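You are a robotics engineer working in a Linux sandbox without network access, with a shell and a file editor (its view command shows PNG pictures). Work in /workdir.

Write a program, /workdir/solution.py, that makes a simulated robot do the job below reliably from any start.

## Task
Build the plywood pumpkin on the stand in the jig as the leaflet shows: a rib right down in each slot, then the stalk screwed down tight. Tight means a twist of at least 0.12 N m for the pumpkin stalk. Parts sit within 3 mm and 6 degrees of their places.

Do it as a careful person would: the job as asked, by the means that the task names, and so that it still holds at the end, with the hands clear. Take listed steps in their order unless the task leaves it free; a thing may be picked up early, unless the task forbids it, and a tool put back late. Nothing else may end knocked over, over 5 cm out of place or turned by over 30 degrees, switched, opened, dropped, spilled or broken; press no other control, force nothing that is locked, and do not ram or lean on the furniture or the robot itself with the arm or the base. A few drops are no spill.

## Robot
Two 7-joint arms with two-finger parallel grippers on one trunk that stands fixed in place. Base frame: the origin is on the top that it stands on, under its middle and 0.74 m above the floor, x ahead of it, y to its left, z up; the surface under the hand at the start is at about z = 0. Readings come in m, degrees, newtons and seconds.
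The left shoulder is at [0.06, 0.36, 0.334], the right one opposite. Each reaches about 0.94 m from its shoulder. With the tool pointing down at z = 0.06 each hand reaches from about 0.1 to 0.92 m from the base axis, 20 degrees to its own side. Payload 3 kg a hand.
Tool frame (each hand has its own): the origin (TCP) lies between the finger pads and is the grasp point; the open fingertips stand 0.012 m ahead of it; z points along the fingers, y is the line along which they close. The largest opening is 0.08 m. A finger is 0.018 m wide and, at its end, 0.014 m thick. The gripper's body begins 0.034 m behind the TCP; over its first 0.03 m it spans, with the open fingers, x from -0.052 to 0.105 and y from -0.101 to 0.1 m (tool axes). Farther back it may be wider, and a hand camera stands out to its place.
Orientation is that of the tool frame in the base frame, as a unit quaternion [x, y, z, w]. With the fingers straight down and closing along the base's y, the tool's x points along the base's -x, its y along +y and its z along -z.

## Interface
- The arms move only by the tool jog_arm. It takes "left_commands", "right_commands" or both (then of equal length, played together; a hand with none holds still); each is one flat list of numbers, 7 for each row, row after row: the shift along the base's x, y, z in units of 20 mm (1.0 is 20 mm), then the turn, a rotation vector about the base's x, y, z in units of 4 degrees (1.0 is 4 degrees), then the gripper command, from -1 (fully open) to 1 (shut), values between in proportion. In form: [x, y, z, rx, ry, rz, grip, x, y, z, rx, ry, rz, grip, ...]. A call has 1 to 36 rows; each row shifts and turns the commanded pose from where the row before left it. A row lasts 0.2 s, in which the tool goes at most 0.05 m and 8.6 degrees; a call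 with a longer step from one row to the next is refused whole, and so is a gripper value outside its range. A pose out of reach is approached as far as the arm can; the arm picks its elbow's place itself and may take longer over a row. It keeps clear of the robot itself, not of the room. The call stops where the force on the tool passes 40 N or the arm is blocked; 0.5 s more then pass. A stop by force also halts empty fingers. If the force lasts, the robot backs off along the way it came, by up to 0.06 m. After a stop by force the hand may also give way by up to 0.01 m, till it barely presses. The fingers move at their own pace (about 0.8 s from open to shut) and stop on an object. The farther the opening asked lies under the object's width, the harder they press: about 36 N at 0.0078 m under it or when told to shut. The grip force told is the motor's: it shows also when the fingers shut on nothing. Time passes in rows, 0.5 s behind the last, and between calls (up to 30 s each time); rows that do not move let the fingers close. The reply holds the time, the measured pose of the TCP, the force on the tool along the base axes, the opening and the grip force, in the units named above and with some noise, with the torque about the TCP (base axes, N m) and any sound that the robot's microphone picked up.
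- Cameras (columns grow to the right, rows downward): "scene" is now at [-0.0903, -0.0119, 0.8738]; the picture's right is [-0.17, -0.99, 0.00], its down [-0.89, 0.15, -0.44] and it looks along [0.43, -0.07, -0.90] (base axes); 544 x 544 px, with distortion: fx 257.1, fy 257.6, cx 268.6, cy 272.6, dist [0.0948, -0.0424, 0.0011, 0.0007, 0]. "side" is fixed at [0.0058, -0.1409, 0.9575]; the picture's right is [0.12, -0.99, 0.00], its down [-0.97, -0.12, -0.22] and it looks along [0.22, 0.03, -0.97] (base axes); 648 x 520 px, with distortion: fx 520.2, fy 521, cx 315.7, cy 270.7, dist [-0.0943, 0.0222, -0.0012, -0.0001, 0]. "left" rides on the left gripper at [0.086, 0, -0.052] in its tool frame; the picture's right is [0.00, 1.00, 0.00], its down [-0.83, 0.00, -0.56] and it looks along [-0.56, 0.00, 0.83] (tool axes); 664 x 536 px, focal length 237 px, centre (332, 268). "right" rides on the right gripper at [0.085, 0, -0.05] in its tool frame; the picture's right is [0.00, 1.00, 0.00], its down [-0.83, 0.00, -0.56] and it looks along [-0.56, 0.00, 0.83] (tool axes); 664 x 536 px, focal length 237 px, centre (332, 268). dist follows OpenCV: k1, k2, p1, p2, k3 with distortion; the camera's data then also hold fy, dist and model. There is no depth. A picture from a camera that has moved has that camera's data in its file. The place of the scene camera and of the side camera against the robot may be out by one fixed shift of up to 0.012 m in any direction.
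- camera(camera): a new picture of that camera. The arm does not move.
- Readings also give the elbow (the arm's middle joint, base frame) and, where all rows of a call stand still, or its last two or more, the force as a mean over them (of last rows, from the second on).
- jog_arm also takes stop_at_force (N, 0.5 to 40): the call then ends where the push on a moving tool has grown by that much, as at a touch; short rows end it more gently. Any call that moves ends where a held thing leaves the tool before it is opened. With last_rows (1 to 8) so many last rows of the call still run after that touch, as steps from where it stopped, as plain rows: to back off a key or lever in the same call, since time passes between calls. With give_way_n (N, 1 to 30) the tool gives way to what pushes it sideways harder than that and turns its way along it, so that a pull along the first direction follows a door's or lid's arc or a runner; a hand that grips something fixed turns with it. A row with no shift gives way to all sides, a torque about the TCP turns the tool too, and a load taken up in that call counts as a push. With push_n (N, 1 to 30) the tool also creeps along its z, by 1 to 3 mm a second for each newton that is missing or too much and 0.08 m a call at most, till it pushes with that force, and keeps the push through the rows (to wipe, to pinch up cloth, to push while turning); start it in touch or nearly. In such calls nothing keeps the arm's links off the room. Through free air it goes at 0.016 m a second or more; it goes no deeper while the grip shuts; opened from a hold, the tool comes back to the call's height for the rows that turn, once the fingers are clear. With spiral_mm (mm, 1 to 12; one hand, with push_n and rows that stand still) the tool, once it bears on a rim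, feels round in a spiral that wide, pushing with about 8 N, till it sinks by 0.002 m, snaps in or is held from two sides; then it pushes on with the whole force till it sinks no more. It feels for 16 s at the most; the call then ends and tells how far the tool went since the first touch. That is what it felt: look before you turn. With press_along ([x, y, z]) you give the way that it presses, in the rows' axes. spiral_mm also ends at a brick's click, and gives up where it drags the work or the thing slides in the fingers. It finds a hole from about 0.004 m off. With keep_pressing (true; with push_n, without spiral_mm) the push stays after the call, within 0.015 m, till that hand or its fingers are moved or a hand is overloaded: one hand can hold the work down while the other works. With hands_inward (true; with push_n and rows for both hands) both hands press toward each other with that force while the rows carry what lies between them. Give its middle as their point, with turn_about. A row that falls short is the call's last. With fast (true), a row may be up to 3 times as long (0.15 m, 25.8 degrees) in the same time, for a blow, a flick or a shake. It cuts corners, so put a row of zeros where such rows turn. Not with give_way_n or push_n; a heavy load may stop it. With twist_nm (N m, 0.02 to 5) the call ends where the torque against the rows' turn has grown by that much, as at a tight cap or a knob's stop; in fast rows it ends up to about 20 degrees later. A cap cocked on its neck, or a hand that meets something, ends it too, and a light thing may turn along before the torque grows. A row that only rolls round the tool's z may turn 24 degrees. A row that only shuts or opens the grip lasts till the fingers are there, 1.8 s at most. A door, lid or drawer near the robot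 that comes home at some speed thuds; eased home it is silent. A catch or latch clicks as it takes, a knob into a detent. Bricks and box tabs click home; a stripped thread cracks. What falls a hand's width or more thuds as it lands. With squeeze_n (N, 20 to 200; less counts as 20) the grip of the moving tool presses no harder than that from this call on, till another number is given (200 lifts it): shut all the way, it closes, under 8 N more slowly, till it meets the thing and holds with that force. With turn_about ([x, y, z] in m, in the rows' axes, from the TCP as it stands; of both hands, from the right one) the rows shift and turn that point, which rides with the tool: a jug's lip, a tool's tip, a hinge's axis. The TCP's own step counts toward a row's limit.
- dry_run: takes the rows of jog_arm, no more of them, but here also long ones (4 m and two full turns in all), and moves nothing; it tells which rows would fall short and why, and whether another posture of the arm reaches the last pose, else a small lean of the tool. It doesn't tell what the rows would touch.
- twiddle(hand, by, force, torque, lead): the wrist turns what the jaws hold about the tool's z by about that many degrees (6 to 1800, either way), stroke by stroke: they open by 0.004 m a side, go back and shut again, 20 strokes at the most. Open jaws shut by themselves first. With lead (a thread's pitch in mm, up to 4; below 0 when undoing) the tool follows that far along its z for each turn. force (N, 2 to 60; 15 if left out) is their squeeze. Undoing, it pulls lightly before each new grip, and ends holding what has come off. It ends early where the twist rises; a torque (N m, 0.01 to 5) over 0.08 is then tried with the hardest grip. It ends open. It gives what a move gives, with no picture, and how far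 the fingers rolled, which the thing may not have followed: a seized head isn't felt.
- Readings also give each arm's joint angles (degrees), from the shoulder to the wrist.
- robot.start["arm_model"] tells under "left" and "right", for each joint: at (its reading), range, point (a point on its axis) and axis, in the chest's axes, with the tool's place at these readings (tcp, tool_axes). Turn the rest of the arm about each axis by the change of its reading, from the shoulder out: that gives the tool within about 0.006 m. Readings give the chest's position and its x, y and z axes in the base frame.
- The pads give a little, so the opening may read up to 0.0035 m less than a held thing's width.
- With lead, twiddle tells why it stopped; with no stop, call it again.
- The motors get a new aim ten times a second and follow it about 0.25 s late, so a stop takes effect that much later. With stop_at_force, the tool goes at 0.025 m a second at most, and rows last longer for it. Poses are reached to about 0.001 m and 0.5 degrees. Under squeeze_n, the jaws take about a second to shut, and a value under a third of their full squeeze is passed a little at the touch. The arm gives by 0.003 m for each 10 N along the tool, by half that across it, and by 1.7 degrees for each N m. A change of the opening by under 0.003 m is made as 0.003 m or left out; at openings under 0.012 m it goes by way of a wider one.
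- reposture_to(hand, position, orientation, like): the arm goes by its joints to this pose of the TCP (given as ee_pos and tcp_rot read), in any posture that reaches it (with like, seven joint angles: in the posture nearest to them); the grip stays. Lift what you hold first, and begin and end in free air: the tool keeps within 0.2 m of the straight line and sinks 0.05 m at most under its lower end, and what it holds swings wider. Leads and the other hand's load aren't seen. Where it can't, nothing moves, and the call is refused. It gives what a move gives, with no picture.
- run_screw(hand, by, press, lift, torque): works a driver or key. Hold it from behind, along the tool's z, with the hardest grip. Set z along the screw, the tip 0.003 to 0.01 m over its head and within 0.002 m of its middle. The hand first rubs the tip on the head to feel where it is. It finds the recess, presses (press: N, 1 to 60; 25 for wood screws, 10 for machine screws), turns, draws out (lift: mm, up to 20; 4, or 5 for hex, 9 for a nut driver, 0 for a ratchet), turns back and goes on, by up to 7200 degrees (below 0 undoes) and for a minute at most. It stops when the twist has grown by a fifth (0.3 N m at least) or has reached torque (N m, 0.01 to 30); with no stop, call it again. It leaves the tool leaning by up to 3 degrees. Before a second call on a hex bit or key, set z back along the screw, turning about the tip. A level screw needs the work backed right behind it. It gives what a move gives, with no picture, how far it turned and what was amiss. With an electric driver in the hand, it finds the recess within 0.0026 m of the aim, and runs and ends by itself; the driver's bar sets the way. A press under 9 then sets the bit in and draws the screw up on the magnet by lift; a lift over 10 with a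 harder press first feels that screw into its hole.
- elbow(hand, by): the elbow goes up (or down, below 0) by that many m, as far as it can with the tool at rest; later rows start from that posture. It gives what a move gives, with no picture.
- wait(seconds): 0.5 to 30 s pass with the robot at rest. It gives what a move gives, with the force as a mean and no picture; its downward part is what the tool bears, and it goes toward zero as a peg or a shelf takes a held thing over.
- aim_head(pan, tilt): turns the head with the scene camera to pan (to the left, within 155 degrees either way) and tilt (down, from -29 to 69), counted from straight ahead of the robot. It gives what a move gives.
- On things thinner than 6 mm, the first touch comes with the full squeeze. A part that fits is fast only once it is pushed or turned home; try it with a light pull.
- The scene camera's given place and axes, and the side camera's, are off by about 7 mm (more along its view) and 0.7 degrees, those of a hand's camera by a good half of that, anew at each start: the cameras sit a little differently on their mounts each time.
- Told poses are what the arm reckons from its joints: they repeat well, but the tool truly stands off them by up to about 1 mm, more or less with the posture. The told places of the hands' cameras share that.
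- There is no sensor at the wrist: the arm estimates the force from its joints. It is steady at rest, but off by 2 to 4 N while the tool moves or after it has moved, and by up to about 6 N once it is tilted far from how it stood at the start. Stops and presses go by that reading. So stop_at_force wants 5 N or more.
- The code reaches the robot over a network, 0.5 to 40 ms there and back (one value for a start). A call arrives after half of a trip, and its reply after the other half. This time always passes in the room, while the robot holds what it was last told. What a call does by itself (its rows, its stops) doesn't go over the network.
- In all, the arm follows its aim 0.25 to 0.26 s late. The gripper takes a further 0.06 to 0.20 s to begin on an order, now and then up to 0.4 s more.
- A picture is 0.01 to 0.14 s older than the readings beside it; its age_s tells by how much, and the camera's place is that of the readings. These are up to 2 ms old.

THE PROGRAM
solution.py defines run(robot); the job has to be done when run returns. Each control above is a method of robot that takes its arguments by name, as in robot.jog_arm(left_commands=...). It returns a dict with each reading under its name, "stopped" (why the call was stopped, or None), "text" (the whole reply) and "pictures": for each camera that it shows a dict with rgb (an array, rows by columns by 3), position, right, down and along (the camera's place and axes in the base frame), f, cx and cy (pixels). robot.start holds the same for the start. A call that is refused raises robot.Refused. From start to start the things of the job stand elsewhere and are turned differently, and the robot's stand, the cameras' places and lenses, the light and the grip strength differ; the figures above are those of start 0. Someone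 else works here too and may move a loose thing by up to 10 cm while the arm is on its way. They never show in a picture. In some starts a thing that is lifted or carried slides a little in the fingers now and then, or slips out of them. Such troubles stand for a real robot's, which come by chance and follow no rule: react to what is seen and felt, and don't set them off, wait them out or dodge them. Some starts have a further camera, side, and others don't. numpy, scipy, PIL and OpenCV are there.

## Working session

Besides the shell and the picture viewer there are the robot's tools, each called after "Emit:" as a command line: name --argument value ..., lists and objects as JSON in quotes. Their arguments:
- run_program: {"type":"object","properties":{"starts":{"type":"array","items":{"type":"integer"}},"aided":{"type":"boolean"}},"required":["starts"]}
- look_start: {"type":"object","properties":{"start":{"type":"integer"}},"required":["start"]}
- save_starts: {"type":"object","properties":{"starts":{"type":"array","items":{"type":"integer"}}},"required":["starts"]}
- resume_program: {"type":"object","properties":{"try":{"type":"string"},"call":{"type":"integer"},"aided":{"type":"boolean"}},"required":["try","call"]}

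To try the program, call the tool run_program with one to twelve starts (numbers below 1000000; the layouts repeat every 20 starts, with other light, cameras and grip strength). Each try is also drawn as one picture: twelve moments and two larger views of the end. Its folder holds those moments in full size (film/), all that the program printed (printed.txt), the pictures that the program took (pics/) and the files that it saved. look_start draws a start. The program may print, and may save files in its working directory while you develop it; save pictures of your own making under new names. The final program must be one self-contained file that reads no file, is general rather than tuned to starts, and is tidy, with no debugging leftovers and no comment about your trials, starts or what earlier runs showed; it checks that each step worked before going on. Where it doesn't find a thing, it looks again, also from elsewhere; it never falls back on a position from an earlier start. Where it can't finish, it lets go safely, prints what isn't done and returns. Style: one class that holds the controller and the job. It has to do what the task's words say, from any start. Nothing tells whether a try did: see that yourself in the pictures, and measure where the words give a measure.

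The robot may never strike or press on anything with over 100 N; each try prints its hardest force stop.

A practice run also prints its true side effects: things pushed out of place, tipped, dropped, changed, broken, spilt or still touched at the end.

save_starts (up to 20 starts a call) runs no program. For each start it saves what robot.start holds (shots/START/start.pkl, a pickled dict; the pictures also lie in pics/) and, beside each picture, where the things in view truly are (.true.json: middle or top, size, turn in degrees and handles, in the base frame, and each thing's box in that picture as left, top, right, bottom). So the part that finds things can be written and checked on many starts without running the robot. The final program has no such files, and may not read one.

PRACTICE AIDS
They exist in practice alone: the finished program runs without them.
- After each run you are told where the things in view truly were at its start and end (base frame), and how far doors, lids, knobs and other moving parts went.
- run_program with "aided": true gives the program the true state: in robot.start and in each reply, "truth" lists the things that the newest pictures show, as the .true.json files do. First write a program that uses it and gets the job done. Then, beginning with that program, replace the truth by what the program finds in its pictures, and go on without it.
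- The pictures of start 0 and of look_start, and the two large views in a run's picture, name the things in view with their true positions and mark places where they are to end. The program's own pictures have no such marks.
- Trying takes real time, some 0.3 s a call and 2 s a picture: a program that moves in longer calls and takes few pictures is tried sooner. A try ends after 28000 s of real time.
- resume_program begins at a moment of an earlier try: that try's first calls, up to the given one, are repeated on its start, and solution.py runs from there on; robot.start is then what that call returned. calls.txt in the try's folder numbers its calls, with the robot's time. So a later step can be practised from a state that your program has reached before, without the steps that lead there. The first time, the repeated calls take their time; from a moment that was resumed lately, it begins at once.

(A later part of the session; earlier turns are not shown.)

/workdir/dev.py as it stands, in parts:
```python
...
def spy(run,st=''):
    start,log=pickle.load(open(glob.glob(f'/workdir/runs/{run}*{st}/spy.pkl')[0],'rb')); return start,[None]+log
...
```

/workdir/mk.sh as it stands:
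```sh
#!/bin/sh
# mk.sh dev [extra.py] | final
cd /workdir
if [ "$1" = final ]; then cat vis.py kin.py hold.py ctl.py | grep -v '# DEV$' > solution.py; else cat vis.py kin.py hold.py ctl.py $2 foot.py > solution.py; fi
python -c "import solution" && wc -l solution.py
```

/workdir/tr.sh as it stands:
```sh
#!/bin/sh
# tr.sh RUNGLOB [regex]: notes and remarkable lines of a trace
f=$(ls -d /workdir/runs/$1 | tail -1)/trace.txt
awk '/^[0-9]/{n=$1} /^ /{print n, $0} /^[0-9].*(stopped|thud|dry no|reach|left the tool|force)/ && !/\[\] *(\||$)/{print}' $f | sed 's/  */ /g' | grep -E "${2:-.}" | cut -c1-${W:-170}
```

```bash
cd /workdir && cat hold.py kin.py foot.py drop.py cov.py dev.py tr2.sh tq.sh
```

```text
# ---------------------------------------------------------------- the hand, and the ways it can hold the parts

def hand_pose(position, yaw, lean=0.0):
    """Fingers down, looking toward the heading yaw; a positive lean lifts the camera's side."""
    return pose_of(position, turn(UP, yaw) @ np.diag([-1.0, 1.0, -1.0]) @ turn([0, 1, 0], lean))


def lean_of(pose):
    return np.arccos(np.clip(-pose[..., 2, 2], -1, 1)) / DEG


def raised(pose, height):
    return shifted(pose, height * UP)


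def backed(pose, distance):
    return pose @ pose_of([0, 0, -distance])


def way(start, goal, step, step_degrees):
    """Poses in even steps from start to goal."""
    shift, angle = (goal - start)[:3, 3], Rotation.from_matrix(goal[:3, :3] @ start[:3, :3].T).as_rotvec()
    count = int(max(np.linalg.norm(shift) / step, np.linalg.norm(angle) / DEG / step_degrees)) + 1
    return [pose_of(start[:3, 3] + part * shift, Rotation.from_rotvec(part * angle).as_matrix() @ start[:3, :3])
            for part in np.arange(1, count + 1) / count]


def block(xs, ys, zs, pitch=9):
    """Points (m) on the faces of a block given in mm."""
    axes = [np.linspace(low, high, int((high - low) / pitch) + 2) for low, high in (xs, ys, zs)]
    points = np.stack(np.meshgrid(*axes), -1).reshape(-1, 3)
    return points[((points == points.min(0)) | (points == points.max(0))).any(1)] * MM


# The hand's body in two tiers, the block on its back, the camera, the camera's arm and the wrist.
HAND_BODY = np.vstack([block((-24, 24), (-105, 105), (-70, -32)), block((-29, 29), (-107, 107), (-140, -78), 12),
                       block((-56, -30), (-22, 22), (-82, -29)), block((66, 112), (-23, 23), (-80, -31)),
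                       block((30, 60), (-12, 12), (-100, -52)), block((-50, 50), (-50, 50), (-270, -103), 16)])


@cache
def hand_points(opening):
    """Points on the hand and wrist, a few mm outside them but for the fingers' ends."""
    inner = opening / MM / 2
    one = np.vstack([block((-9, 9), (inner - 3, inner + 17), (4, 12), 6),
                     block((-12, 12), (inner - 3, inner + 19), (-10, 2), 6),
                     block((-13, 13), (inner - 3, inner + 33), (-34, -16))])
    return np.vstack([HAND_BODY, one, one * [1, -1, 1]])


NARROW, WIDE = 0.024, 0.044
# Along the rib's band: x and z in mm, and the direction across the band in degrees.
SPINE = [(21, 110.6, 90), (44, 113, 90), (58, 110.5, 58), (68, 99, 32), (73, 85, 13), (74, 72, 0), (72, 57.5, -12),
         (66, 42.5, -30), (44.5, 25, 90)]


def face_hold(x, z, yaw, lean, cost):
    """The tool in the rib's axes, with a finger on each face."""
    return Record(pose=hand_pose([x * MM, 0, z * MM], yaw, lean), opening=NARROW, widths=(0.004, 0.012), cost=cost,
                  touch=0)


def edge_hold(x, z, across, skew, face, flip, lean):
    """The tool in the rib's axes, coming from one face, with the fingertips on the two edges of the band."""
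    closing = flip * np.array([np.cos((across + skew) * DEG), 0, np.sin((across + skew) * DEG)])
    inward = np.array([0, face, 0])
    rotation = np.stack([np.cross(closing, inward), closing, inward], 1) @ turn([0, 1, 0], lean)
    pad = np.array(list(product(range(-9, 10), [0], range(-5, 13)))) * MM @ rotation.T
    depth = pad @ inward
    touching = pad[depth > depth.max() - 7 * MM].mean(0)
    position = np.array([x, 0, z]) * MM - touching + inward * (touching @ inward + 3 * MM - depth.max())
    return Record(pose=pose_of(position, rotation), opening=WIDE, widths=(0.009, 0.04),
                  cost=6 + abs(z - 72) / 15 + abs(lean) / 20 + abs(skew) / 3, touch=0.003)


def stalk_hold(yaw, lean, height, back):
    return Record(pose=backed(hand_pose(height * MM * UP, yaw, lean), back * MM), opening=WIDE, widths=(0.018, 0.03),
                  cost=(lean != 0) * 10 + abs(lean) / 8 + abs(height - 28) / 6 + back / 4, touch=0)


# Holds from which a rib can go into its slot. The camera sees a rib best from the side of its tongue (yaw 0).
TOP_HOLDS = [face_hold(x, z, yaw, lean, abs(lean) / 8 + yaw / 30 + (z - 101) / 6)
             for (x, z), yaw, lean in product([(59, 101), (54, 108), (49, 114)], (0, 180), (0, -7, 7, -14, 14, -24, 24))]
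OTHER_HOLDS = ([face_hold(x, z, yaw, lean, 6) for (x, z, _), yaw, lean in product(SPINE, (0, 180), range(0, 360, 15))]
               + [edge_hold(*place, *manner) for place, *manner
                  in product(SPINE, (0, 24, -24), (1, -1), (1, -1), (0, 12, -12, 22, -22, 34, -34, 45, -45))])
STALK_HOLDS = ([stalk_hold(yaw, 0, 28, 0) for yaw in range(0, 360, 15)]
               + [stalk_hold(yaw, lean, height, 0) for yaw, lean, height
                  in product(range(0, 360, 15), (12, -12, 22, -22, 32, -32), (30, 36))]
               + [stalk_hold(yaw, sign * lean, 25, back) for yaw, sign, lean, back
                  in product((0, 180), (1, -1), range(45, 115, 8), (0, 4))])

# In the axes of a hand that holds a rib: where the other hand sees its face, and the room it may take after a slide.
VIEWPOINTS = [inverse(hand_pose(0, 0)) @ hand_pose(-0.03 * UP, yaw, -46) @ pose_of([0.065, 0, -0.172])
              for yaw in (90, -90)]
SLID_RIM = block((-70, 70), (-4, 4), (0, 120), 12)
RIB_RIM = RIB[0].samples[::3, 0]
STALK_RIM = np.vstack([ring(25, 0, 18), ring(12, 42, 6)])
RACK = [prism([box(13, 82, -33, 33)], 0, 20.5, [])]
JIG = [prism([box(-85, 85, -50, 50)], 0, 12, []), prism([box(-50, 50, -85, 85)], 0, 12, [])]


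def takers(pose, opening):
    """The top holds that the other hand has room for while one hand is at this pose in the rib's axes."""
    giver = cKDTree(apply(pose, hand_points(opening)))
    for hold in TOP_HOLDS:
        if giver.query(apply(hold.pose, hand_points(hold.opening)), distance_upper_bound=0.007)[0].min() > 0.007:
            yield hold


def meeting(left, right):
    """The turn of a rib that makes two tools, given in its axes, come down on it from the left and from the right."""
    up, leftward = (v / np.linalg.norm(v) for v in (-(left + right)[:3, 2], (right - left)[:3, 2]))
    return np.stack([np.cross(leftward, up), leftward, up])


def flat_in_fingers(held):
    """A rib's pose in the tool's axes, once shutting fingers have squared it up; small leans are left as they are."""
    normal = held[:3, 1] * np.sign(held[1, 1])
    if abs(held[1, 1]) > np.cos(1.5 * DEG) and abs(inverse(held)[1, 3]) < 1 * MM:
        return held
    squared = pose_of(rotation=Rotation.align_vectors([[0, 1, 0]], [normal])[0].as_matrix()) @ held
    return shifted(squared, [0, -squared[1, 3], 0])


# ---------------------------------------------------------------- the arms

SWIVELS = np.array([0, 20, 40, 65, -25, -55])
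REST = np.array([0.0, -15, 0, 65, 0, 130, 0])


def make_arm(start, name):
    """What is known of an arm: its joints, how its camera sits, and what its fingers were last told."""
    model, chest = start['arm_model'][name], np.array(start['chest position'])
    points = np.array(model['point']) + chest
    return Record(name=name, side=np.sign(points[0, 1]), at=np.array(model['at']), limits=np.array(model['range']).T,
                  points=points, axes=np.array(model['axis']), shoulder=points[0],
                  tool=pose_of(model['tcp'] + chest, np.array(model['tool_axes']).T),
                  elbow_room=abs(points[0, 1]) + 0.13, blocked=False, aim=None, opening=0.08, held=None, rim=None,
                  white=None, eye=None, mount=np.zeros(6), skew=np.zeros(3), sightings=[], matches=[])


def arm_frames(arm, postures):
    """For each posture (seven angles): a point on each joint's axis, the axes, and the tool's pose."""
    frames, points, axes = np.tile(np.eye(4), (len(postures), 1, 1)), [], []
    for point, axis, angles in zip(arm.points, arm.axes, (postures - arm.at).T):
        points.append(frames[:, :3, :3] @ point + frames[:, :3, 3])
        axes.append(frames[:, :3, :3] @ axis)
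        step = np.tile(np.eye(4), (len(postures), 1, 1))
        step[:, :3, :3] = Rotation.from_rotvec(np.outer(angles * DEG, axis)).as_matrix()
        step[:, :3, 3] = point - step[:, :3, :3] @ point
        frames = frames @ step
    return np.stack(points, 1), np.stack(axes, 1), frames @ arm.tool


def elbow_gap(arm, postures):
    """For each posture, how much farther the elbow might stand out to the side."""
    points, axes, _ = arm_frames(arm, postures.reshape(-1, 7))
    gaps = arm.elbow_room - arm.side * points[:, 3, 1] - 0.05 * np.abs(axes[:, 3, 1]) - 0.06
    return gaps.reshape(postures.shape[:-1])


def solve_arm(arm, goals, swivels=SWIVELS):
    """Postures for the goals, one for each angle of the third joint, and how strained each is (inf: out of reach)."""
    shape, free = (len(goals), len(swivels)), [0, 1, 3, 4, 5, 6]
    goals = np.repeat(goals, len(swivels), 0)
    wrists = goals[:, :3, 3] - 0.21 * goals[:, :3, 2] - arm.shoulder
    postures = np.tile([0, 25, 0, 110, 0, 50, 0.0], (len(goals), 1))
    postures[:, 2] = np.tile(swivels, shape[0])
    postures[:, 0] = -arm.side * np.arctan2(wrists[:, 1], wrists[:, 0]) / DEG + 0.8 * postures[:, 2]
    for attempt in range(24):
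        points, axes, tools = arm_frames(arm, postures)
        turns = Rotation.from_matrix(goals[:, :3, :3] @ tools[:, :3, :3].transpose(0, 2, 1)).as_rotvec()
        if attempt == 0:
            postures[:, 6] += (turns * axes[:, 6]).sum(1) / DEG
            continue
        miss = np.c_[(goals - tools)[:, :3, 3], 0.3 * turns]
        slopes = np.concatenate([np.cross(axes, tools[:, None, :3, 3] - points), 0.3 * axes], 2)[:, free]
        step = np.linalg.solve(slopes @ slopes.transpose(0, 2, 1) + 2e-4 * np.eye(6), slopes @ miss[..., None])[..., 0]
        postures[:, free] += step / np.maximum(1, np.abs(step).max(1, keepdims=True) / 0.4) / DEG
    middle = arm.limits.mean(0)
    postures = wrap(postures - middle) + middle
    spare = np.minimum(postures - arm.limits[0] - [0, 0, 0, 18, 0, 0, 0], arm.limits[1] - postures)
    forearm = points[:, 3, None] + np.linspace(0, 1, 6)[:, None] * (points[:, 4] - points[:, 3])[:, None]
    from_trunk = np.linalg.norm(forearm[..., :2], axis=2).min(1)
    from_wall = elbow_gap(arm, postures)
    strain = (((1 - spare / 20).clip(0) ** 2).sum(1) * 4 + np.abs(postures[:, 2] - 10) / 40
              + (np.abs(postures[:, 4]) - 60).clip(0) / 30 + (0.21 - from_trunk).clip(0) / 0.02
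              + (0.02 - from_wall).clip(0) / 0.01)
    strain[(spare.min(1) < 2) | (np.linalg.norm(miss, axis=1) > 0.001) | (points[:, 3, 2] < 0.3)] = np.inf
    strain[from_wall < 0] = np.inf
    return postures.reshape(*shape, 7), strain.reshape(shape)


BALL = np.array([np.array(way) / np.linalg.norm(way) for way in product((-1, 0, 1), repeat=3) if any(way)])


def link_points(arm, postures):
    """For each posture, points on the wrist and on the near half of the forearm."""
    points = arm_frames(arm, postures)[0]
    middles = [points[:, 6]] + [points[:, 4] + part * (points[:, 3] - points[:, 4]) for part in (0, 0.25, 0.5)]
    return np.concatenate([middle[:, None] + 0.065 * BALL for middle in middles], 1)


import pickle, traceback, warnings
warnings.simplefilter('ignore')
np.set_printoptions(suppress=True, linewidth=200, legacy='1.25')
TRACE = []
def pp(T): return f"{np.round(T[:3,3]*1000,1)} {np.round(Rotation.from_matrix(T[:3,:3]).as_euler('xyz',degrees=True),1)}"
def pm(m): return f"{np.round(m[:3]*1000,1)} {np.round(m[3:]/DEG,1)}"
def note(*a): TRACE.append('    ' + ' '.join(str(x) for x in a).replace('np.float64', ''))
class Spy:
    def __init__(s, r):
        s.r = r; s.start = r.start; s.Refused = r.Refused; s.log = []; s.n = 0; s.elbow = 0
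    def __getattr__(s, name):
        def f(**k):
            try: r = getattr(s.r, name)(**k); s.n += 1
            except s.Refused as e: TRACE.append(f"  refused {name} {str(e)[:150]}"); raise
            c = dict(r)
            c['pictures'] = {n: {**p, 'rgb': cv2.imencode('.png', p['rgb'])[1]} for n, p in (r.get('pictures') or {}).items()}
            s.log.append((name, k, c))
            if name == 'dry_run':
                if 'every row' not in r['text']: TRACE.append(f"{s.n} dry no {r['text'][-130:]}") if 'another' not in r['text'] or len(next(iter(k.values()))) > 7 else 0
                return r
            if name == 'camera':
                TRACE.append(f"{s.n} cam"); return r
            h = k.get('hand') or ('left' if 'left_commands' in k else 'right' if 'right_commands' in k else 'left'); p = np.array(r[h + '_ee_pos']); R = Rotation.from_quat(r[h + '_tcp_rot']).as_matrix()
            t = [t for t in r.get('truth', []) if 'rib' in t['name'] or 'stalk' in t['name']]
            t = min(t, key=lambda t: np.linalg.norm(np.array(t['centre']) - p), default=None)
            tt = f"| {t['name'][8:]} {np.round((np.array(t['centre'])-p)@R*1000).astype(int)} z{t['foot_top_z']} y{t['yaw']} t{t['tilt']}" if t and r[h + '_gripper_width'] < 0.026 and np.linalg.norm(np.array(t['centre']) - p) < 0.09 else ''
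            ex = [l.replace('(left hand)','').replace('(right hand)','').replace('stopped in ','')[:60] for l in r['text'].split('\n') if not l.startswith(('hardest', 'stops so', 't:', 'left_', 'right_', 'chest', 'head', 'left joints', 'right joints', 'truth'))]
            s.elbow = min(s.elbow, r['right_elbow'][1])
            TRACE.append(f"{s.n} {name[:3]}{h[0]} t{r['t']} {np.round(p*1000,1)} w{r[h + '_gripper_width']} F{r[h + '_contact_force']} {[x for x in k if 'comm' not in x]} {ex} {tt}")
            return r
        return f
real_run = run
def run(robot):
    spy = Spy(robot)
    try:
        real_run(spy)
    except Exception:
        print(traceback.format_exc()[-900:])
    finally:
        open('trace.txt', 'w').write('\n'.join(TRACE) + '\n')
        pickle.dump((robot.start, spy.log), open('spy.pkl', 'wb'))
        print(spy.elbow, ' '.join([l.split()[0] for l in TRACE if l.startswith('    ') and l.split()[0].isupper() and l.split()[0] not in ('ON',)][:30]), 'pecks', sum(l.startswith('    gap') for l in TRACE))


import zlib
class Dropper(PumpkinBuilder):
    def __init__(self, robot):
        super().__init__(robot)
        self.rng = np.random.default_rng(zlib.crc32(np.ascontiguousarray(robot.start['pictures']['left']['rgb']).tobytes()) + SEED)
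        self.plan_drops = list(self.rng.choice(6, DROPS, replace=False))
        self.stalk_drops = STALK_DROPS
    def drop_along(self, poses, at):
        for first in range(0, at, 30):
            part = poses[first:min(first + 30, at) + 1]
            rows = self.commands(part)
            if first + 30 >= at:
                self.arm.opening = self.reading('gripper_width') + 0.008
                tail = (poses[at:at + 3] + [poses[min(at + 2, len(poses) - 1)]] * 4)[:5]
                for k, v in self.commands(tail).items(): rows[k] += v
            self.call('jog_arm', **rows)
        self.call('wait', seconds=1)
        self.arm.opening = 0
        self.move(self.arm.aim)
    def carry_rib(self, goal):
        if len(self.seated) in self.plan_drops and apply(self.tool(), self.load_points())[:, 2].min() < 0.09:
            self.plan_drops.remove(len(self.seated))
            poses = self.path([raised(goal, HOVER) @ inverse(self.arm.held)], 0.025, 6)
            at = int(self.rng.integers(1, len(poses)))
            note('DROP', at, len(poses))
            self.drop_along(poses, at)
            return False
        return super().carry_rib(goal)
    def start_stalk(self):
        if self.stalk_drops:
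            self.stalk_drops -= 1
            self.rise()
            goal = pose_of(self.stand.pose[:3, 3] + [0, 0, self.tool()[2, 3]], self.tool()[:3, :3])
            poses = self.path([goal], 0.025, 6)
            at = int(self.rng.integers(1, len(poses)))
            note('DROPSTALK', at, len(poses))
            self.drop_along(poses, at)
            return False
        return super().start_stalk()
SEED, DROPS, STALK_DROPS = 0, 2, 1
def run(robot):
    Dropper(robot).run()
from dev import *
import sys
def P(s):
    v=[float(x) for x in s.replace('[',' ').replace(']',' ').split()]
    return pose_of(np.array(v[:3])*MM,Rotation.from_euler('xyz',v[3:],degrees=True).as_matrix())
def setup(run,st,seated,keep):
    b,L=surveyed(run,st)
    b.racked=[r for r in b.racked if keep(r)]
    for s in seated: b.seated[s]=Record(shape=SLOTTED_RIB,pose=b.slot_pose(s))
    return b,L
if __name__=='__main__':
    print(len(HAND_BODY))
    b,L=setup('023','62',[30,90,150],lambda r:r.pose[1,3]<-0.2 and r.pose[0,3]<0.4)
    for i in cams(L):
        if 175<i<=212: view(b,i)
    b.state=L[3][2] if 'left_ee_pos' in L[3][2] else b.state
    rib=Record(shape=RIB,pose=P('[ 406.5 -117.1 40.8] [96.9 17.6 -8. ]')); b.loose=[rib]
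    t=time.time(); pl=b.loose_plans(rib); print(time.time()-t)
    b,L=setup('023','65',[30,90,150,330,270],lambda r:False)
    for i in cams(L):
        if 424<i<=467: view(b,i)
    rib=Record(shape=RIB,pose=P('[ 56.1 -259.7 4.2] [90 0 49.9]')); b.loose=[rib]
    pl=b.loose_plans(rib)
    for p in sorted(pl,key=lambda p:p.cost)[:8]: print(p.arm.name,round(p.cost,1),pp(p.pose@p.hold.pose))
import pickle,glob,sys,time
exec(''.join(open('/workdir/'+n+'.py').read() for n in ('vis','kin','hold','ctl')))
np.set_printoptions(suppress=True,linewidth=190,legacy='1.25')
def pp(T): return f"{np.round(T[:3,3]*1000,1)} {np.round(Rotation.from_matrix(T[:3,:3]).as_euler('xyz',degrees=True),1)}"
def pm(m): return f"{np.round(m[:3]*1000,1)} {np.round(m[3:]/DEG,1)}"
def note(*a): print('   ',*a)
def spy(run,st=''):
    start,log=pickle.load(open(glob.glob(f'/workdir/runs/{run}*{st}/spy.pkl')[0],'rb')); return start,[None]+log
def spic(log,i,cam=None):
    P=log[i][2]['pictures']; p=dict(P[cam] if cam else next(iter(P.values()))); p['rgb']=cv2.imdecode(p['rgb'],-1); return p
def last_state(log,i):
    while 'left_ee_pos' not in log[i][2] or log[i][0]=='dry_run': i-=1
    return log[i][2]
def cams(log,name=None): return [i for i in range(1,len(log)) if log[i][0]=='camera' and name in (None,log[i][1]['camera'])]
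class Fake:
    Refused=ValueError
    def __init__(s,start,log): s.start,s.log,s.i=start,log,0
    def camera(s,camera): return {'pictures':{camera:spic(s.log,s.i)}}
def builder(run,st=''):
    start,log=spy(run,st); return PumpkinBuilder(Fake(start,log)),log
def view(b,i):
    b.robot.i=i; b.state=last_state(b.robot.log,i); b.arm=b.arms[b.robot.log[i][1]['camera']=='right']; return b.look()
def grid(ims,name,cols=3,labels=None):
    h=max(i.shape[0] for i in ims); w=max(i.shape[1] for i in ims); rows=-(-len(ims)//cols)
    out=np.zeros((rows*h,cols*w,3),np.uint8)
    for k,i in enumerate(ims):
        i=np.ascontiguousarray(i)
        if labels is not None: cv2.putText(i,str(labels[k]),(4,16),0,0.55,(255,255,0),2)
        out[k//cols*h:k//cols*h+i.shape[0],k%cols*w:k%cols*w+i.shape[1]]=i
    cv2.imwrite('/workdir/v/'+name+'.png',out[...,::-1])
def draw(view,things,others=(),scale=3,box=None,reach=2,gain=1.5):
    im=(255*(view.rgb/255.*gain).clip(0,1)**0.8).astype(np.uint8)
    cam=camera_of(view); E=[]
    for t in things:
        e=find_edges(view,cam,t,[o for o in [*things,*others] if o is not t],reach)
        if e: E.append((e,project(view,cam,apply(t.pose,e.points))))
    if box is None:
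        if not E: return im
        P=np.vstack([p for _,p in E]); box=np.r_[(P.min(0)-12).clip(0),P.max(0)+12].astype(int)
    x0,y0,x1,y1=box; im=im[y0:y1,x0:x1]
    if scale>20: scale=scale/max(im.shape[:2])
    im=cv2.resize(im,None,fx=scale,fy=scale,interpolation=cv2.INTER_CUBIC)
    for e,P in E:
        for p,f,m in zip(P,e.found,e.miss):
            q=((p-[x0,y0]+0.5)*scale-0.5)*16
            cv2.circle(im,(int(q[0]),int(q[1])),18,(0,255,0) if f and abs(m)<0.5 else (255,255,0) if f and abs(m)<1 else (255,0,255),-1,cv2.LINE_AA,4)
    return im
def joints(L,lo=1,hi=None,by=20):
    last={}
    for i in range(lo,hi or len(L)):
        n,k,r=L[i]
        if n in('jog_arm','twiddle','reposture_to','elbow'):
            h=k.get('hand') or ('left' if 'left_commands' in k else 'right'); q=np.array(r[h+'_joint angles'])
            if h not in last or np.abs(q-last[h]).max()>by:
                R=Rotation.from_quat(r[h+'_tcp_rot']).as_matrix(); last[h]=q
                print(i,h[0],np.round(np.array(r[h+'_ee_pos'])*1000).astype(int),int(heading(-R[:,0])),'lean',int(np.arccos(min(1,-R[2,2]))/DEG),q.round().astype(int),np.round(r[h+'_elbow'],2),[l[:150] for l in r['text'].split('\n') if 'reach' in l])
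def surveyed(run,st='',both=True):
    """replays the survey from the pictures taken before the first narrowing of the jaws"""
    b,L=builder(run,st)
    end=next((i for i in range(1,len(L)) if L[i][0]=='jog_arm' and min(L[i][2]['left_gripper_width'],L[i][2]['right_gripper_width'])<0.06),len(L))
    for name in ('left','right')[:1+both]:
        V=[view(b,i) for i in cams(L,name) if i<end]
        if not V: continue
        rest=[V[1:],[]] if name=='left' else [V,[]]
        b.look_round=lambda *a,**k: rest.pop(0)
        views=V[:1] if name=='left' else []
        b.calibrate(views,find_stand(V[0],V[0].tool[:3,3],0.4) if name=='left' else b.stand)
        if name=='left': b.take_stock(views); b.views=views
    del b.look_round
    return b,L
def true_rib(L,i): return [t for t in L[i][2]['truth'] if 'rib' in t['name']]
#!/bin/sh
# tr2.sh RUNGLOB from to : compact full trace
f=$(ls -d /workdir/runs/$1 | tail -1)/trace.txt
awk -v a=$2 -v b=$3 '/^[0-9]/{n=$1} n>=a && n<=b' $f | grep -v "cam$\|VIA\|^ *stand " | sed "s/  */ /g; s/pumpkin//; s/.stop_at_force./saf/; s/the force on the tool changed.*aske*//; s/\['hand', 'like', 'position', 'orientation'\]//; s/\[\] *//g; s/ t[0-9.]* \[/ [/; s/w0.0/w/; s/'push_n', 'spiral_mm', 'press_along'/SP/" | grep -E "${4:-.}" | cut -c1-${W:-150}
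#!/bin/sh
# tq.sh RUN from to : key notes only
W=${W:-160} ./tr.sh "$1" | grep -v "check\|stand \| racked\|dry no\|gap \|held \[(\[\|own view\|row .* the force on the tool changed\|survey\|carry\| via \|refused\| spot \|foot\|turned\|hold \[ 59. 0. 101.\] \[180. 0. 180" | awk -v a=${2:-0} -v b=${3:-9999} '$1>=a && $1<=b'
```

```bash
cd /workdir && ./mk.sh dev && cp solution.py keep/sol_026.py
```

```text
1979 solution.py
```

Emit:
run_program --starts '[79,68,61,64,74,78,60,69]' --aided false

```text
start 79: the program ran to its end; ended at 492 s after 383 calls; force stops 0; side effects: none; picture: runs/026_start79/film.png
truly, at the start (base frame, m): pumpkin rib middle [0.3, 0.001, 0.067], turned 90.0 degrees; pumpkin rib middle [0.365, 0.001, 0.067], turned 90.0 degrees; pumpkin rib middle [0.43, 0.001, 0.067], turned 90.0 degrees; pumpkin rib middle [0.3, -0.371, 0.067], turned -90.0 degrees; pumpkin rib middle [0.365, -0.371, 0.067], turned -90.0 degrees; pumpkin rib middle [0.43, -0.371, 0.067], turned -90.0 degrees; pumpkin stalk middle [0.136, -0.257, 0.021], turned 167.0 degrees; pumpkin leaflet middle [0.585, -0.246, 0.133], turned -82.0 degrees; bow-tie wedge middle [0.395, 0.15, 0.007], turned -20.0 degrees; slotted oak stand middle [0.365, -0.185, 0.064], turned -90.0 degrees; bow-tie wedge middle [0.325, 0.15, 0.007], turned -120.0 degrees; grooved frame rail middle [0.36, 0.22, 0.011], turned 0.0 degrees
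truly, at the end (base frame, m): pumpkin rib middle [0.322, -0.16, 0.067], turned 150.0 degrees; pumpkin rib middle [0.365, -0.135, 0.067], turned 90.0 degrees; pumpkin rib middle [0.408, -0.161, 0.067], turned 30.0 degrees; pumpkin rib middle [0.321, -0.21, 0.067], turned -150.0 degrees; pumpkin rib middle [0.364, -0.236, 0.067], turned -91.0 degrees; pumpkin rib middle [0.408, -0.211, 0.067], turned -30.0 degrees; pumpkin stalk middle [0.365, -0.185, 0.139], turned 162.0 degrees
Done: six ribs are down in their slots and the stalk is tight.
-0.4089  pecks 6

start 68: the program ran to its end; ended at 847 s after 1180 calls; force stops 0; side effects: none; picture: runs/026_start68/film.png
truly, at the start (base frame, m): pumpkin rib middle [0.25, 0.051, 0.067], turned 90.0 degrees; pumpkin rib middle [0.315, 0.051, 0.067], turned 90.0 degrees; pumpkin rib middle [0.38, 0.051, 0.067], turned 90.0 degrees; pumpkin rib middle [0.25, -0.321, 0.067], turned -90.0 degrees; pumpkin rib middle [0.315, -0.321, 0.067], turned -90.0 degrees; pumpkin rib middle [0.38, -0.321, 0.067], turned -90.0 degrees; pumpkin stalk middle [0.067, -0.179, 0.021], turned 42.0 degrees; pumpkin leaflet middle [0.542, -0.126, 0.133], turned -86.0 degrees; slotted oak stand middle [0.315, -0.135, 0.064], turned -90.0 degrees; bow-tie wedge middle [0.345, 0.2, 0.007], turned -20.0 degrees
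truly, at the end (base frame, m): pumpkin rib middle [0.271, -0.111, 0.067], turned 150.0 degrees; pumpkin rib middle [0.315, -0.086, 0.067], turned 90.0 degrees; pumpkin rib middle [0.358, -0.111, 0.067], turned 30.0 degrees; pumpkin rib middle [0.272, -0.161, 0.067], turned -150.0 degrees; pumpkin rib middle [0.314, -0.186, 0.067], turned -90.0 degrees; pumpkin rib middle [0.358, -0.161, 0.067], turned -30.0 degrees; pumpkin stalk middle [0.13, -0.21, 0.021], turned 55.0 degrees
Stopped: the stalk would not go on
Not done: 0 slots are without a rib; the stalk is not screwed down tight.
-0.3942 LOST LOST pecks 6

start 61: the program ran to its end; ended at 457 s after 293 calls; force stops 0; side effects: none; picture: runs/026_start61/film.png
truly, at the start (base frame, m): pumpkin rib middle [0.3, 0.051, 0.067], turned 90.0 degrees; pumpkin rib middle [0.365, 0.051, 0.067], turned 90.0 degrees; pumpkin rib middle [0.43, 0.051, 0.067], turned 90.0 degrees; pumpkin rib middle [0.3, -0.321, 0.067], turned -90.0 degrees; pumpkin rib middle [0.365, -0.321, 0.067], turned -90.0 degrees; pumpkin rib middle [0.43, -0.321, 0.067], turned -90.0 degrees; pumpkin stalk middle [0.187, -0.118, 0.021], turned -105.0 degrees; pumpkin leaflet middle [0.615, -0.135, 0.133], turned -90.0 degrees; bow-tie wedge middle [0.395, 0.2, 0.007], turned -20.0 degrees; slotted oak stand middle [0.365, -0.135, 0.064], turned -90.0 degrees; bow-tie wedge middle [0.325, 0.2, 0.007], turned -120.0 degrees; grooved frame rail middle [0.36, 0.27, 0.011], turned 0.0 degrees; grooved frame rail middle [0.36, 0.34, 0.011], turned 0.0 degrees
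truly, at the end (base frame, m): pumpkin rib middle [0.321, -0.11, 0.067], turned 151.0 degrees; pumpkin rib middle [0.365, -0.084, 0.067], turned 91.0 degrees; pumpkin rib middle [0.408, -0.109, 0.067], turned 31.0 degrees; pumpkin rib middle [0.322, -0.16, 0.067], turned -149.0 degrees; pumpkin rib middle [0.366, -0.185, 0.067], turned -89.0 degrees; pumpkin rib middle [0.409, -0.159, 0.067], turned -29.0 degrees; pumpkin stalk middle [0.365, -0.135, 0.139], turned 128.0 degrees
Done: six ribs are down in their slots and the stalk is tight.
-0.376 STAGES pecks 6

start 64: the program ran to its end; ended at 432 s after 290 calls; force stops 0; side effects: none; picture: runs/026_start64/film.png
truly, at the start (base frame, m): pumpkin rib middle [0.3, 0.051, 0.067], turned 90.0 degrees; pumpkin rib middle [0.365, 0.051, 0.067], turned 90.0 degrees; pumpkin rib middle [0.43, 0.051, 0.067], turned 90.0 degrees; pumpkin rib middle [0.3, -0.321, 0.067], turned -90.0 degrees; pumpkin rib middle [0.365, -0.321, 0.067], turned -90.0 degrees; pumpkin rib middle [0.43, -0.321, 0.067], turned -90.0 degrees; pumpkin stalk middle [0.185, -0.217, 0.021], turned -120.0 degrees; pumpkin leaflet middle [0.571, -0.176, 0.133], turned -90.0 degrees; bow-tie wedge middle [0.395, 0.2, 0.007], turned -20.0 degrees; slotted oak stand middle [0.365, -0.135, 0.064], turned -90.0 degrees; bow-tie wedge middle [0.325, 0.2, 0.007], turned -120.0 degrees; grooved frame rail middle [0.36, 0.27, 0.011], turned 0.0 degrees
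truly, at the end (base frame, m): pumpkin rib middle [0.321, -0.11, 0.067], turned 151.0 degrees; pumpkin rib middle [0.365, -0.084, 0.067], turned 90.0 degrees; pumpkin rib middle [0.408, -0.11, 0.067], turned 30.0 degrees; pumpkin rib middle [0.321, -0.16, 0.067], turned -150.0 degrees; pumpkin rib middle [0.365, -0.185, 0.067], turned -90.0 degrees; pumpkin rib middle [0.408, -0.16, 0.067], turned -30.0 degrees; pumpkin stalk middle [0.365, -0.135, 0.139], turned -38.0 degrees
Done: six ribs are down in their slots and the stalk is tight.
-0.3761 STALK STALK pecks 6

start 74: the program ran to its end; ended at 442 s after 289 calls; force stops 0; side effects: none; picture: runs/026_start74/film.png
truly, at the start (base frame, m): pumpkin rib middle [0.3, 0.051, 0.067], turned 90.0 degrees; pumpkin rib middle [0.365, 0.051, 0.067], turned 90.0 degrees; pumpkin rib middle [0.43, 0.051, 0.067], turned 90.0 degrees; pumpkin rib middle [0.3, -0.321, 0.067], turned -90.0 degrees; pumpkin rib middle [0.365, -0.321, 0.067], turned -90.0 degrees; pumpkin rib middle [0.43, -0.321, 0.067], turned -90.0 degrees; pumpkin stalk middle [0.229, -0.311, 0.021], turned 127.0 degrees; pumpkin leaflet middle [0.583, -0.149, 0.133], turned -97.0 degrees; slotted oak stand middle [0.365, -0.135, 0.064], turned -90.0 degrees; bow-tie wedge middle [0.395, 0.2, 0.007], turned -20.0 degrees; bow-tie wedge middle [0.325, 0.2, 0.007], turned -120.0 degrees; grooved frame rail middle [0.36, 0.27, 0.011], turned 0.0 degrees
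truly, at the end (base frame, m): pumpkin rib middle [0.321, -0.11, 0.067], turned 151.0 degrees; pumpkin rib middle [0.365, -0.085, 0.067], turned 90.0 degrees; pumpkin rib middle [0.408, -0.11, 0.067], turned 31.0 degrees; pumpkin rib middle [0.365, -0.185, 0.067], turned -90.0 degrees; pumpkin rib middle [0.408, -0.16, 0.067], turned -30.0 degrees; pumpkin rib middle [0.322, -0.16, 0.067], turned -150.0 degrees; pumpkin stalk middle [0.365, -0.135, 0.139], turned -114.0 degrees
Done: six ribs are down in their slots and the stalk is tight.
-0.3741  pecks 6

start 78: the program ran to its end; ended at 451 s after 288 calls; force stops 0; side effects: none; picture: runs/026_start78/film.png
truly, at the start (base frame, m): pumpkin rib middle [0.3, 0.051, 0.067], turned 90.0 degrees; pumpkin rib middle [0.365, 0.051, 0.067], turned 90.0 degrees; pumpkin rib middle [0.43, 0.051, 0.067], turned 90.0 degrees; pumpkin rib middle [0.3, -0.321, 0.067], turned -90.0 degrees; pumpkin rib middle [0.365, -0.321, 0.067], turned -90.0 degrees; pumpkin rib middle [0.43, -0.321, 0.067], turned -90.0 degrees; pumpkin stalk middle [0.181, -0.259, 0.021], turned 111.0 degrees; pumpkin leaflet middle [0.572, -0.111, 0.133], turned -94.0 degrees; bow-tie wedge middle [0.395, 0.2, 0.007], turned -20.0 degrees; slotted oak stand middle [0.365, -0.135, 0.064], turned -90.0 degrees; bow-tie wedge middle [0.325, 0.2, 0.007], turned -120.0 degrees; grooved frame rail middle [0.36, 0.27, 0.011], turned 0.0 degrees
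truly, at the end (base frame, m): pumpkin rib middle [0.321, -0.109, 0.067], turned 149.0 degrees; pumpkin rib middle [0.365, -0.084, 0.067], turned 90.0 degrees; pumpkin rib middle [0.408, -0.11, 0.067], turned 30.0 degrees; pumpkin rib middle [0.364, -0.185, 0.067], turned -91.0 degrees; pumpkin rib middle [0.408, -0.16, 0.067], turned -31.0 degrees; pumpkin rib middle [0.321, -0.159, 0.067], turned -151.0 degrees; pumpkin stalk middle [0.364, -0.134, 0.139], turned -166.0 degrees
Done: six ribs are down in their slots and the stalk is tight.
-0.377  pecks 6

start 60: the program ran to its end; ended at 448 s after 289 calls; force stops 0; side effects: none; picture: runs/026_start60/film.png
truly, at the start (base frame, m): pumpkin rib middle [0.3, 0.051, 0.067], turned 90.0 degrees; pumpkin rib middle [0.365, 0.051, 0.067], turned 90.0 degrees; pumpkin rib middle [0.43, 0.051, 0.067], turned 90.0 degrees; pumpkin rib middle [0.3, -0.321, 0.067], turned -90.0 degrees; pumpkin rib middle [0.365, -0.321, 0.067], turned -90.0 degrees; pumpkin rib middle [0.43, -0.321, 0.067], turned -90.0 degrees; pumpkin stalk middle [0.17, -0.247, 0.021], turned -78.0 degrees; pumpkin leaflet middle [0.59, -0.081, 0.133], turned -85.0 degrees; slotted oak stand middle [0.365, -0.135, 0.064], turned -90.0 degrees; bow-tie wedge middle [0.395, 0.2, 0.007], turned -20.0 degrees
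truly, at the end (base frame, m): pumpkin rib middle [0.321, -0.11, 0.067], turned 151.0 degrees; pumpkin rib middle [0.364, -0.084, 0.067], turned 91.0 degrees; pumpkin rib middle [0.408, -0.109, 0.067], turned 31.0 degrees; pumpkin rib middle [0.322, -0.16, 0.067], turned -149.0 degrees; pumpkin rib middle [0.365, -0.185, 0.067], turned -89.0 degrees; pumpkin rib middle [0.408, -0.16, 0.067], turned -29.0 degrees; pumpkin stalk middle [0.365, -0.135, 0.139], turned 2.0 degrees
Done: six ribs are down in their slots and the stalk is tight.
-0.376  pecks 6

start 69: the program ran to its end; ended at 455 s after 290 calls; force stops 0; side effects: none; picture: runs/026_start69/film.png
truly, at the start (base frame, m): pumpkin rib middle [0.3, 0.051, 0.067], turned 90.0 degrees; pumpkin rib middle [0.365, 0.051, 0.067], turned 90.0 degrees; pumpkin rib middle [0.43, 0.051, 0.067], turned 90.0 degrees; pumpkin rib middle [0.3, -0.321, 0.067], turned -90.0 degrees; pumpkin rib middle [0.365, -0.321, 0.067], turned -90.0 degrees; pumpkin rib middle [0.43, -0.321, 0.067], turned -90.0 degrees; pumpkin stalk middle [0.173, -0.221, 0.021], turned 138.0 degrees; pumpkin leaflet middle [0.569, -0.096, 0.133], turned -88.0 degrees; bow-tie wedge middle [0.395, 0.2, 0.007], turned -20.0 degrees; slotted oak stand middle [0.365, -0.135, 0.064], turned -90.0 degrees; bow-tie wedge middle [0.325, 0.2, 0.007], turned -120.0 degrees; grooved frame rail middle [0.36, 0.27, 0.011], turned 0.0 degrees
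truly, at the end (base frame, m): pumpkin rib middle [0.321, -0.111, 0.067], turned 151.0 degrees; pumpkin rib middle [0.364, -0.085, 0.067], turned 91.0 degrees; pumpkin rib middle [0.408, -0.11, 0.067], turned 31.0 degrees; pumpkin rib middle [0.321, -0.161, 0.067], turned -149.0 degrees; pumpkin rib middle [0.365, -0.185, 0.067], turned -90.0 degrees; pumpkin rib middle [0.408, -0.16, 0.067], turned -29.0 degrees; pumpkin stalk middle [0.365, -0.135, 0.139], turned -132.0 degrees
Done: six ribs are down in their slots and the stalk is tight.
-0.377  pecks 7
```

```bash
cd /workdir; grep -n "stalk at" runs/026_start68/trace.txt | head -2; ./tq.sh 026_start68 240 1200 | head -80
```

```text
260:    stalk at [  67.1 -179.3    0. ] [  0.  -0. -18.] 0.9
348:    stalk at [  69.8 -179.     0. ] [  0.   -0.  -14.7] 0.91
244 firm 13 -0.2
268 stalk at [ 67.1 -179.3 0. ] [ 0. -0. -18.] 0.9
360 plan left 24.8 hold [ 0. 0. 30.] [180. 12. 75.] 0.044 lean 12 [47.7, 27.0, 34.3, 136.1, -37.4, 13.6, 2.6]
361 stalk near ('[ 67.5 -179. 0.1] [ 0. -0.1 -20.8]', 0.9)
366 jogl t324.8 [ 67.6 -175.9 65.4] w0.0 F[2.4, -0.3, -1.6] ['stop_at_force'] ['row 8 : the held thing left the tool; the commanded pose is '] 
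366 LOST stalk [ 0.068 -0.176 0.065]
374 stalk at [ 69.8 -179. 0. ] [ 0. -0. -14.7] 0.91
474 plan left 24.8 hold [ 0. 0. 30.] [180. 12. 45.] 0.044 lean 12 [47.3, 26.8, 34.6, 136.2, -38.0, 13.9, 4.5]
475 stalk near ('[ 69.9 -179. 0.3] [ 0. -0. -16.7]', 0.89)
480 jogl t393.8 [ 71.4 -175.7 65.6] w0.0 F[3.9, -1.1, -1.4] ['stop_at_force'] ['row 7 : the held thing left the tool; the commanded pose is '] 
480 LOST stalk [ 0.071 -0.176 0.066]
488 stalk at [ 69.3 -183.1 0. ] [ 0. 0. -5.8] 0.91
571 plan left 23.9 hold [ 0. 0. 30.] [180. 12. -90.] 0.044 lean 12 [46.9, 27.8, 35.0, 135.0, -39.9, 14.7, 6.7]
572 stalk near ('[ 68.8 -183. 0.3] [ 0.1 -0. -11. ]', 0.92)
578 held stalk [ 6.6 0.1 29. ] [ 167.7 -2.4 -101.1] 0.88
584 put down [ 130. -210. 0.] [ 0. 0. 161.3] lean 12 1.0
603 stalk at [ 129.5 -210.9 -0.4] [ -0. -0. -19.6] 0.93
654 plan left 12.7 hold [ 0. 0. 30.] [180. 12. 150.] 0.044 lean 12 [34.6, 35.1, 42.3, 127.7, -44.9, 21.4, -0.9]
655 stalk near ('[ 129.4 -210.6 0.2] [ -0. -0. -18.6]', 0.9)
661 held stalk [ 6.8 -0.2 28.4] [-174.1 -10.9 149.4] 0.86
667 put down [ 130. -210. 0.] [ 0. 0. -90.] lean 12 1.0
686 stalk at [ 129.1 -210.6 -0.2] [ 0. -0. -23.4] 0.93
738 plan left 13.3 hold [ 0. 0. 30.] [180. 12. 105.] 0.044 lean 12 [37.4, 33.9, 40.6, 127.6, -55.4, 22.3, 36.7]
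739 stalk near ('[ 129.3 -211. 0.3] [ 0. -0. -27.3]', 0.87)
745 held stalk [ 7.5 -0. 28.8] [-169.7 -6.3 121. ] 0.83
751 put down [ 130. -210. 0.] [ -0. 0. -61.6] lean 12 1.1
770 stalk at [ 129.7 -210.4 -0.1] [ 0. -0. -10.1] 0.9
822 plan left 12.7 hold [ 0. 0. 30.] [180. 12. -0.] 0.044 lean 12 [35.2, 34.8, 41.6, 127.9, -43.0, 20.7, -3.2]
823 stalk near ('[ 129.5 -210.4 0.4] [ 0. -0. -4.8]', 0.9)
829 held stalk [ 7.2 0.3 29.3] [-177.8 12. 12.3] 0.87
835 put down [ 130. -210. 0.] [ 0. 0. 47.9] lean 12 1.1
854 stalk at [ 130.1 -210.2 -0.2] [ 0. -0. -6.3] 0.93
907 jogl t658.7 [ 189.7 -210.5 239.2] w0.0435 F[1.9, -1.3, -0.7] [] ['left hand out of reach, approached as far as the arm can: ro'] 
919 plan left 14.2 hold [ 0. 0. 30.] [180. 12. -30.] 0.044 lean 12 [30.4, 39.1, 47.2, 123.8, -33.2, 29.4, -51.0]
920 stalk near ('[ 130.2 -209.9 0. ] [ 0. -0. -8.6]', 0.91)
926 held stalk [ 5.6 0.1 29.5] [176.3 11.5 -17.7] 0.86
932 put down [ 130. -210. 0.] [ 0. 0. 77.3] lean 12 1.1
951 stalk at [ 129.4 -210.1 -0.3] [-0.1 -0. 19.5] 0.94
1001 plan left 15.2 hold [ 0. 0. 36.] [180. 22. 90.] 0.044 lean 22 [43.9, 29.3, 34.6, 131.1, 14.7, 14.7, -78.0]
1002 stalk near ('[ 129.4 -210. 0.2] [-0.1 -0. 24. ]', 0.91)
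1008 held stalk [13.7 -0.1 32.7] [-158.5 -0.2 89.8] 0.84
1014 put down [ 130. -210. 0.] [ -0. 0. -29.8] lean 22 1.0
1033 stalk at [ 130. -210.7 -0.1] [ -0. -0. -19.5] 0.94
1075 plan left 15.3 hold [ 0. 0. 36.] [180. 22. 120.] 0.044 lean 22 [50.8, 27.3, 29.3, 136.6, 7.8, 1.4, -44.8]
1076 stalk near ('[ 129.8 -210.4 0.3] [ 0. 0. -28.7]', 0.86)
1082 held stalk [12.9 -0.1 33.1] [-166.2 -17.1 139.4] 0.79
1088 put down [ 130. -210. 0.] [ -0. -0. -81.4] lean 22 1.1
1107 stalk at [ 129.5 -210.2 -0.1] [ 0.1 -0. -25.5] 0.93
1159 plan left 15.2 hold [ 0. 0. 36.] [180. 22. -15.] 0.044 lean 22 [43.8, 29.5, 34.6, 130.7, 13.8, 15.6, -78.8]
1160 stalk near ('[ 129.6 -210.1 0.3] [ 0.1 -0. -31.8]', 0.9)
1166 held stalk [12.8 0. 33.3] [166.1 16.8 -41.1] 0.83
1172 put down [ 130. -210. 0.] [ 0. 0. 99.] lean 22 1.0
```

View /workdir/runs/026_start68/film.png

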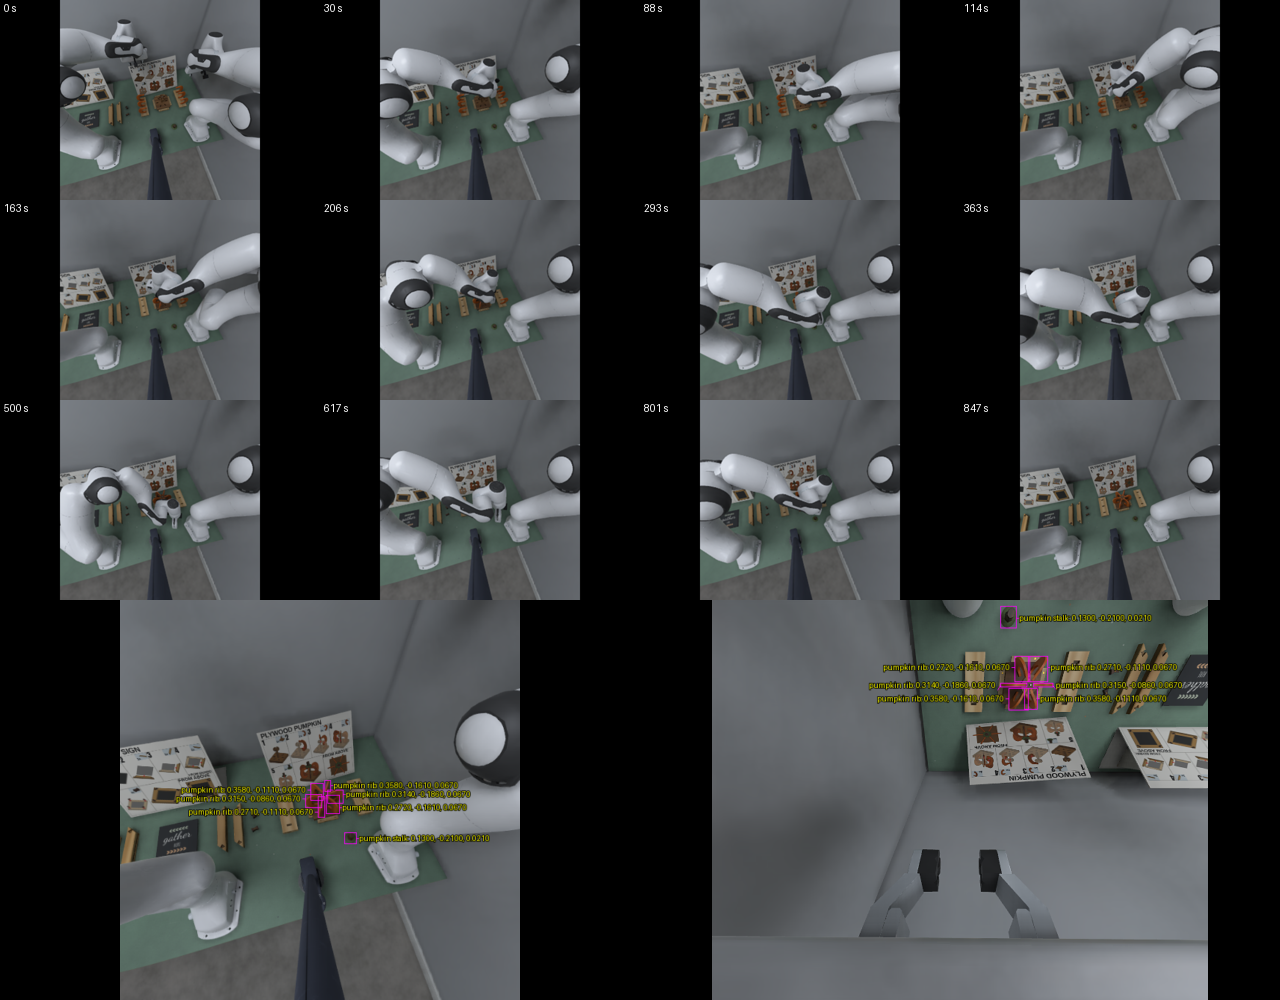

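```bash
cd /workdir && W=220 ./tr2.sh 026_start68 355 367; W=220 ./tr2.sh 026_start68 570 586; grep -c "dry no" runs/026_start68/trace.txt; python - <<'E'
from dev import *
start,L=spy('026','68')
for i in range(604,655,4): 
    if L[i][0]=='dry_run': print(i,L[i][2]['text'][-260:])
E
```

```text
355 dry no no clear posture reaches the last pose from here; it does with the tool turned by [-24.0, 18.0, 0.0] degrees about the base axes)
358 repl [ 71.3 -168.5 198.2] w24 F[3.0, 0.1, -1.6]  
360 jogl [ 71.4 -168.4 83. ] w44 F[3.8, -1.9, -0.6] 
 plan left 24.8 hold [ 0. 0. 30.] [180. 12. 75.] 0.044 lean 12 [47.7, 27.0, 34.3, 136.1, -37.4, 13.6, 2.6]
 stalk near ('[ 67.5 -179. 0.1] [ 0. -0.1 -20.8]', 0.9)
362 jogl [ 71.5 -168.5 83.2] w44 F[3.0, -1.6, -0.6] 
363 jogl [ 67.5 -177.9 34.8] w44 F[1.9, -1.8, -0.7] [saf] 
364 jogl [ 67. -179.3 30.8] w44 F[2.1, -1.0, -0.5] [saf] 
365 jogl [ 67.2 -179.2 30.7] w235 F[2.2, -0.8, 0.2] 
366 jogl [ 67.6 -175.9 65.4] w F[2.4, -0.3, -1.6] [saf] ['row 8 : the held thing left the tool; the commanded pose is '] 
 LOST stalk [ 0.068 -0.176 0.065]
367 jogl [ 67.7 -176. 65.4] w445 F[2.5, -0.2, -1.9] 
571 jogl [ 73. -172.4 82.9] w444 F[0.4, 0.7, -1.0] 
 plan left 23.9 hold [ 0. 0. 30.] [180. 12. -90.] 0.044 lean 12 [46.9, 27.8, 35.0, 135.0, -39.9, 14.7, 6.7]
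 stalk near ('[ 68.8 -183. 0.3] [ 0.1 -0. -11. ]', 0.92)
573 jogl [ 73. -172.3 83.4] w444 F[0.7, 0.8, -0.9] 
574 jogl [ 69.5 -182.2 35.4] w444 F[2.3, -2.3, -1.7] [saf] 
575 jogl [ 69.3 -183. 30.3] w444 F[2.3, -2.4, 0.5] [saf] 
576 jogl [ 69.3 -183.1 30.3] w229 F[2.2, -2.3, 0.4] 
577 jogl [ 70.6 -180.1 64.8] w228 F[1.1, 0.2, -1.8] [saf] 
 held stalk [ 6.6 0.1 29. ] [ 167.7 -2.4 -101.1] 0.88
581 jogl [ 70.8 -180.2 216.2] w228 F[1.5, -0.9, -2.2] 
582 repl [ 130.6 -209.7 214.1] w228 F[0.6, -1.5, -2.2]  
584 jogl [ 129.9 -209.9 44.8] w228 F[2.0, -1.4, -0.4] 
 put down [ 130. -210. 0.] [ 0. 0. 161.3] lean 12 1.0
585 jogl [ 129.6 -210.4 30. ] w228 F[0.1, -0.6, 0.1] [saf] ['row 8 : '] 
586 jogl [ 129.6 -210.4 29.9] w438 F[0.3, -0.6, -0.1] 
313
604 every row is in reach
608 left hand would fall short: row 2, 3 (row 2: the arm would meet the other arm; short by 0.034 m and 0.0 degrees; another posture of the arm reaches the last pose)
612 left hand would fall short: row 2, 3 (row 2: the arm would meet the other arm; short by 0.03 m and 0.0 degrees; another posture of the arm reaches the last pose)
624 every row is in reach
628 left hand would fall short: row 2, 3 (row 2: the arm would meet the other arm; short by 0.03 m and 0.0 degrees; another posture of the arm reaches the last pose)
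632 left hand would fall short: row 1 (row 1: the arm would meet the other arm; short by 0.017 m and 13.0 degrees; no clear posture reaches the last pose from here; it does with the tool turned by [-15.0, 2.0, 0.0] degrees about the base axes)
640 every row is in reach
644 left hand would fall short: row 2, 3 (row 2: the arm would meet the other arm; short by 0.034 m and 0.0 degrees; another posture of the arm reaches the last pose)
648 left hand would fall short: row 2, 3 (row 2: the arm would meet the other arm; short by 0.03 m and 0.0 degrees; another posture of the arm reaches the last pose)
```

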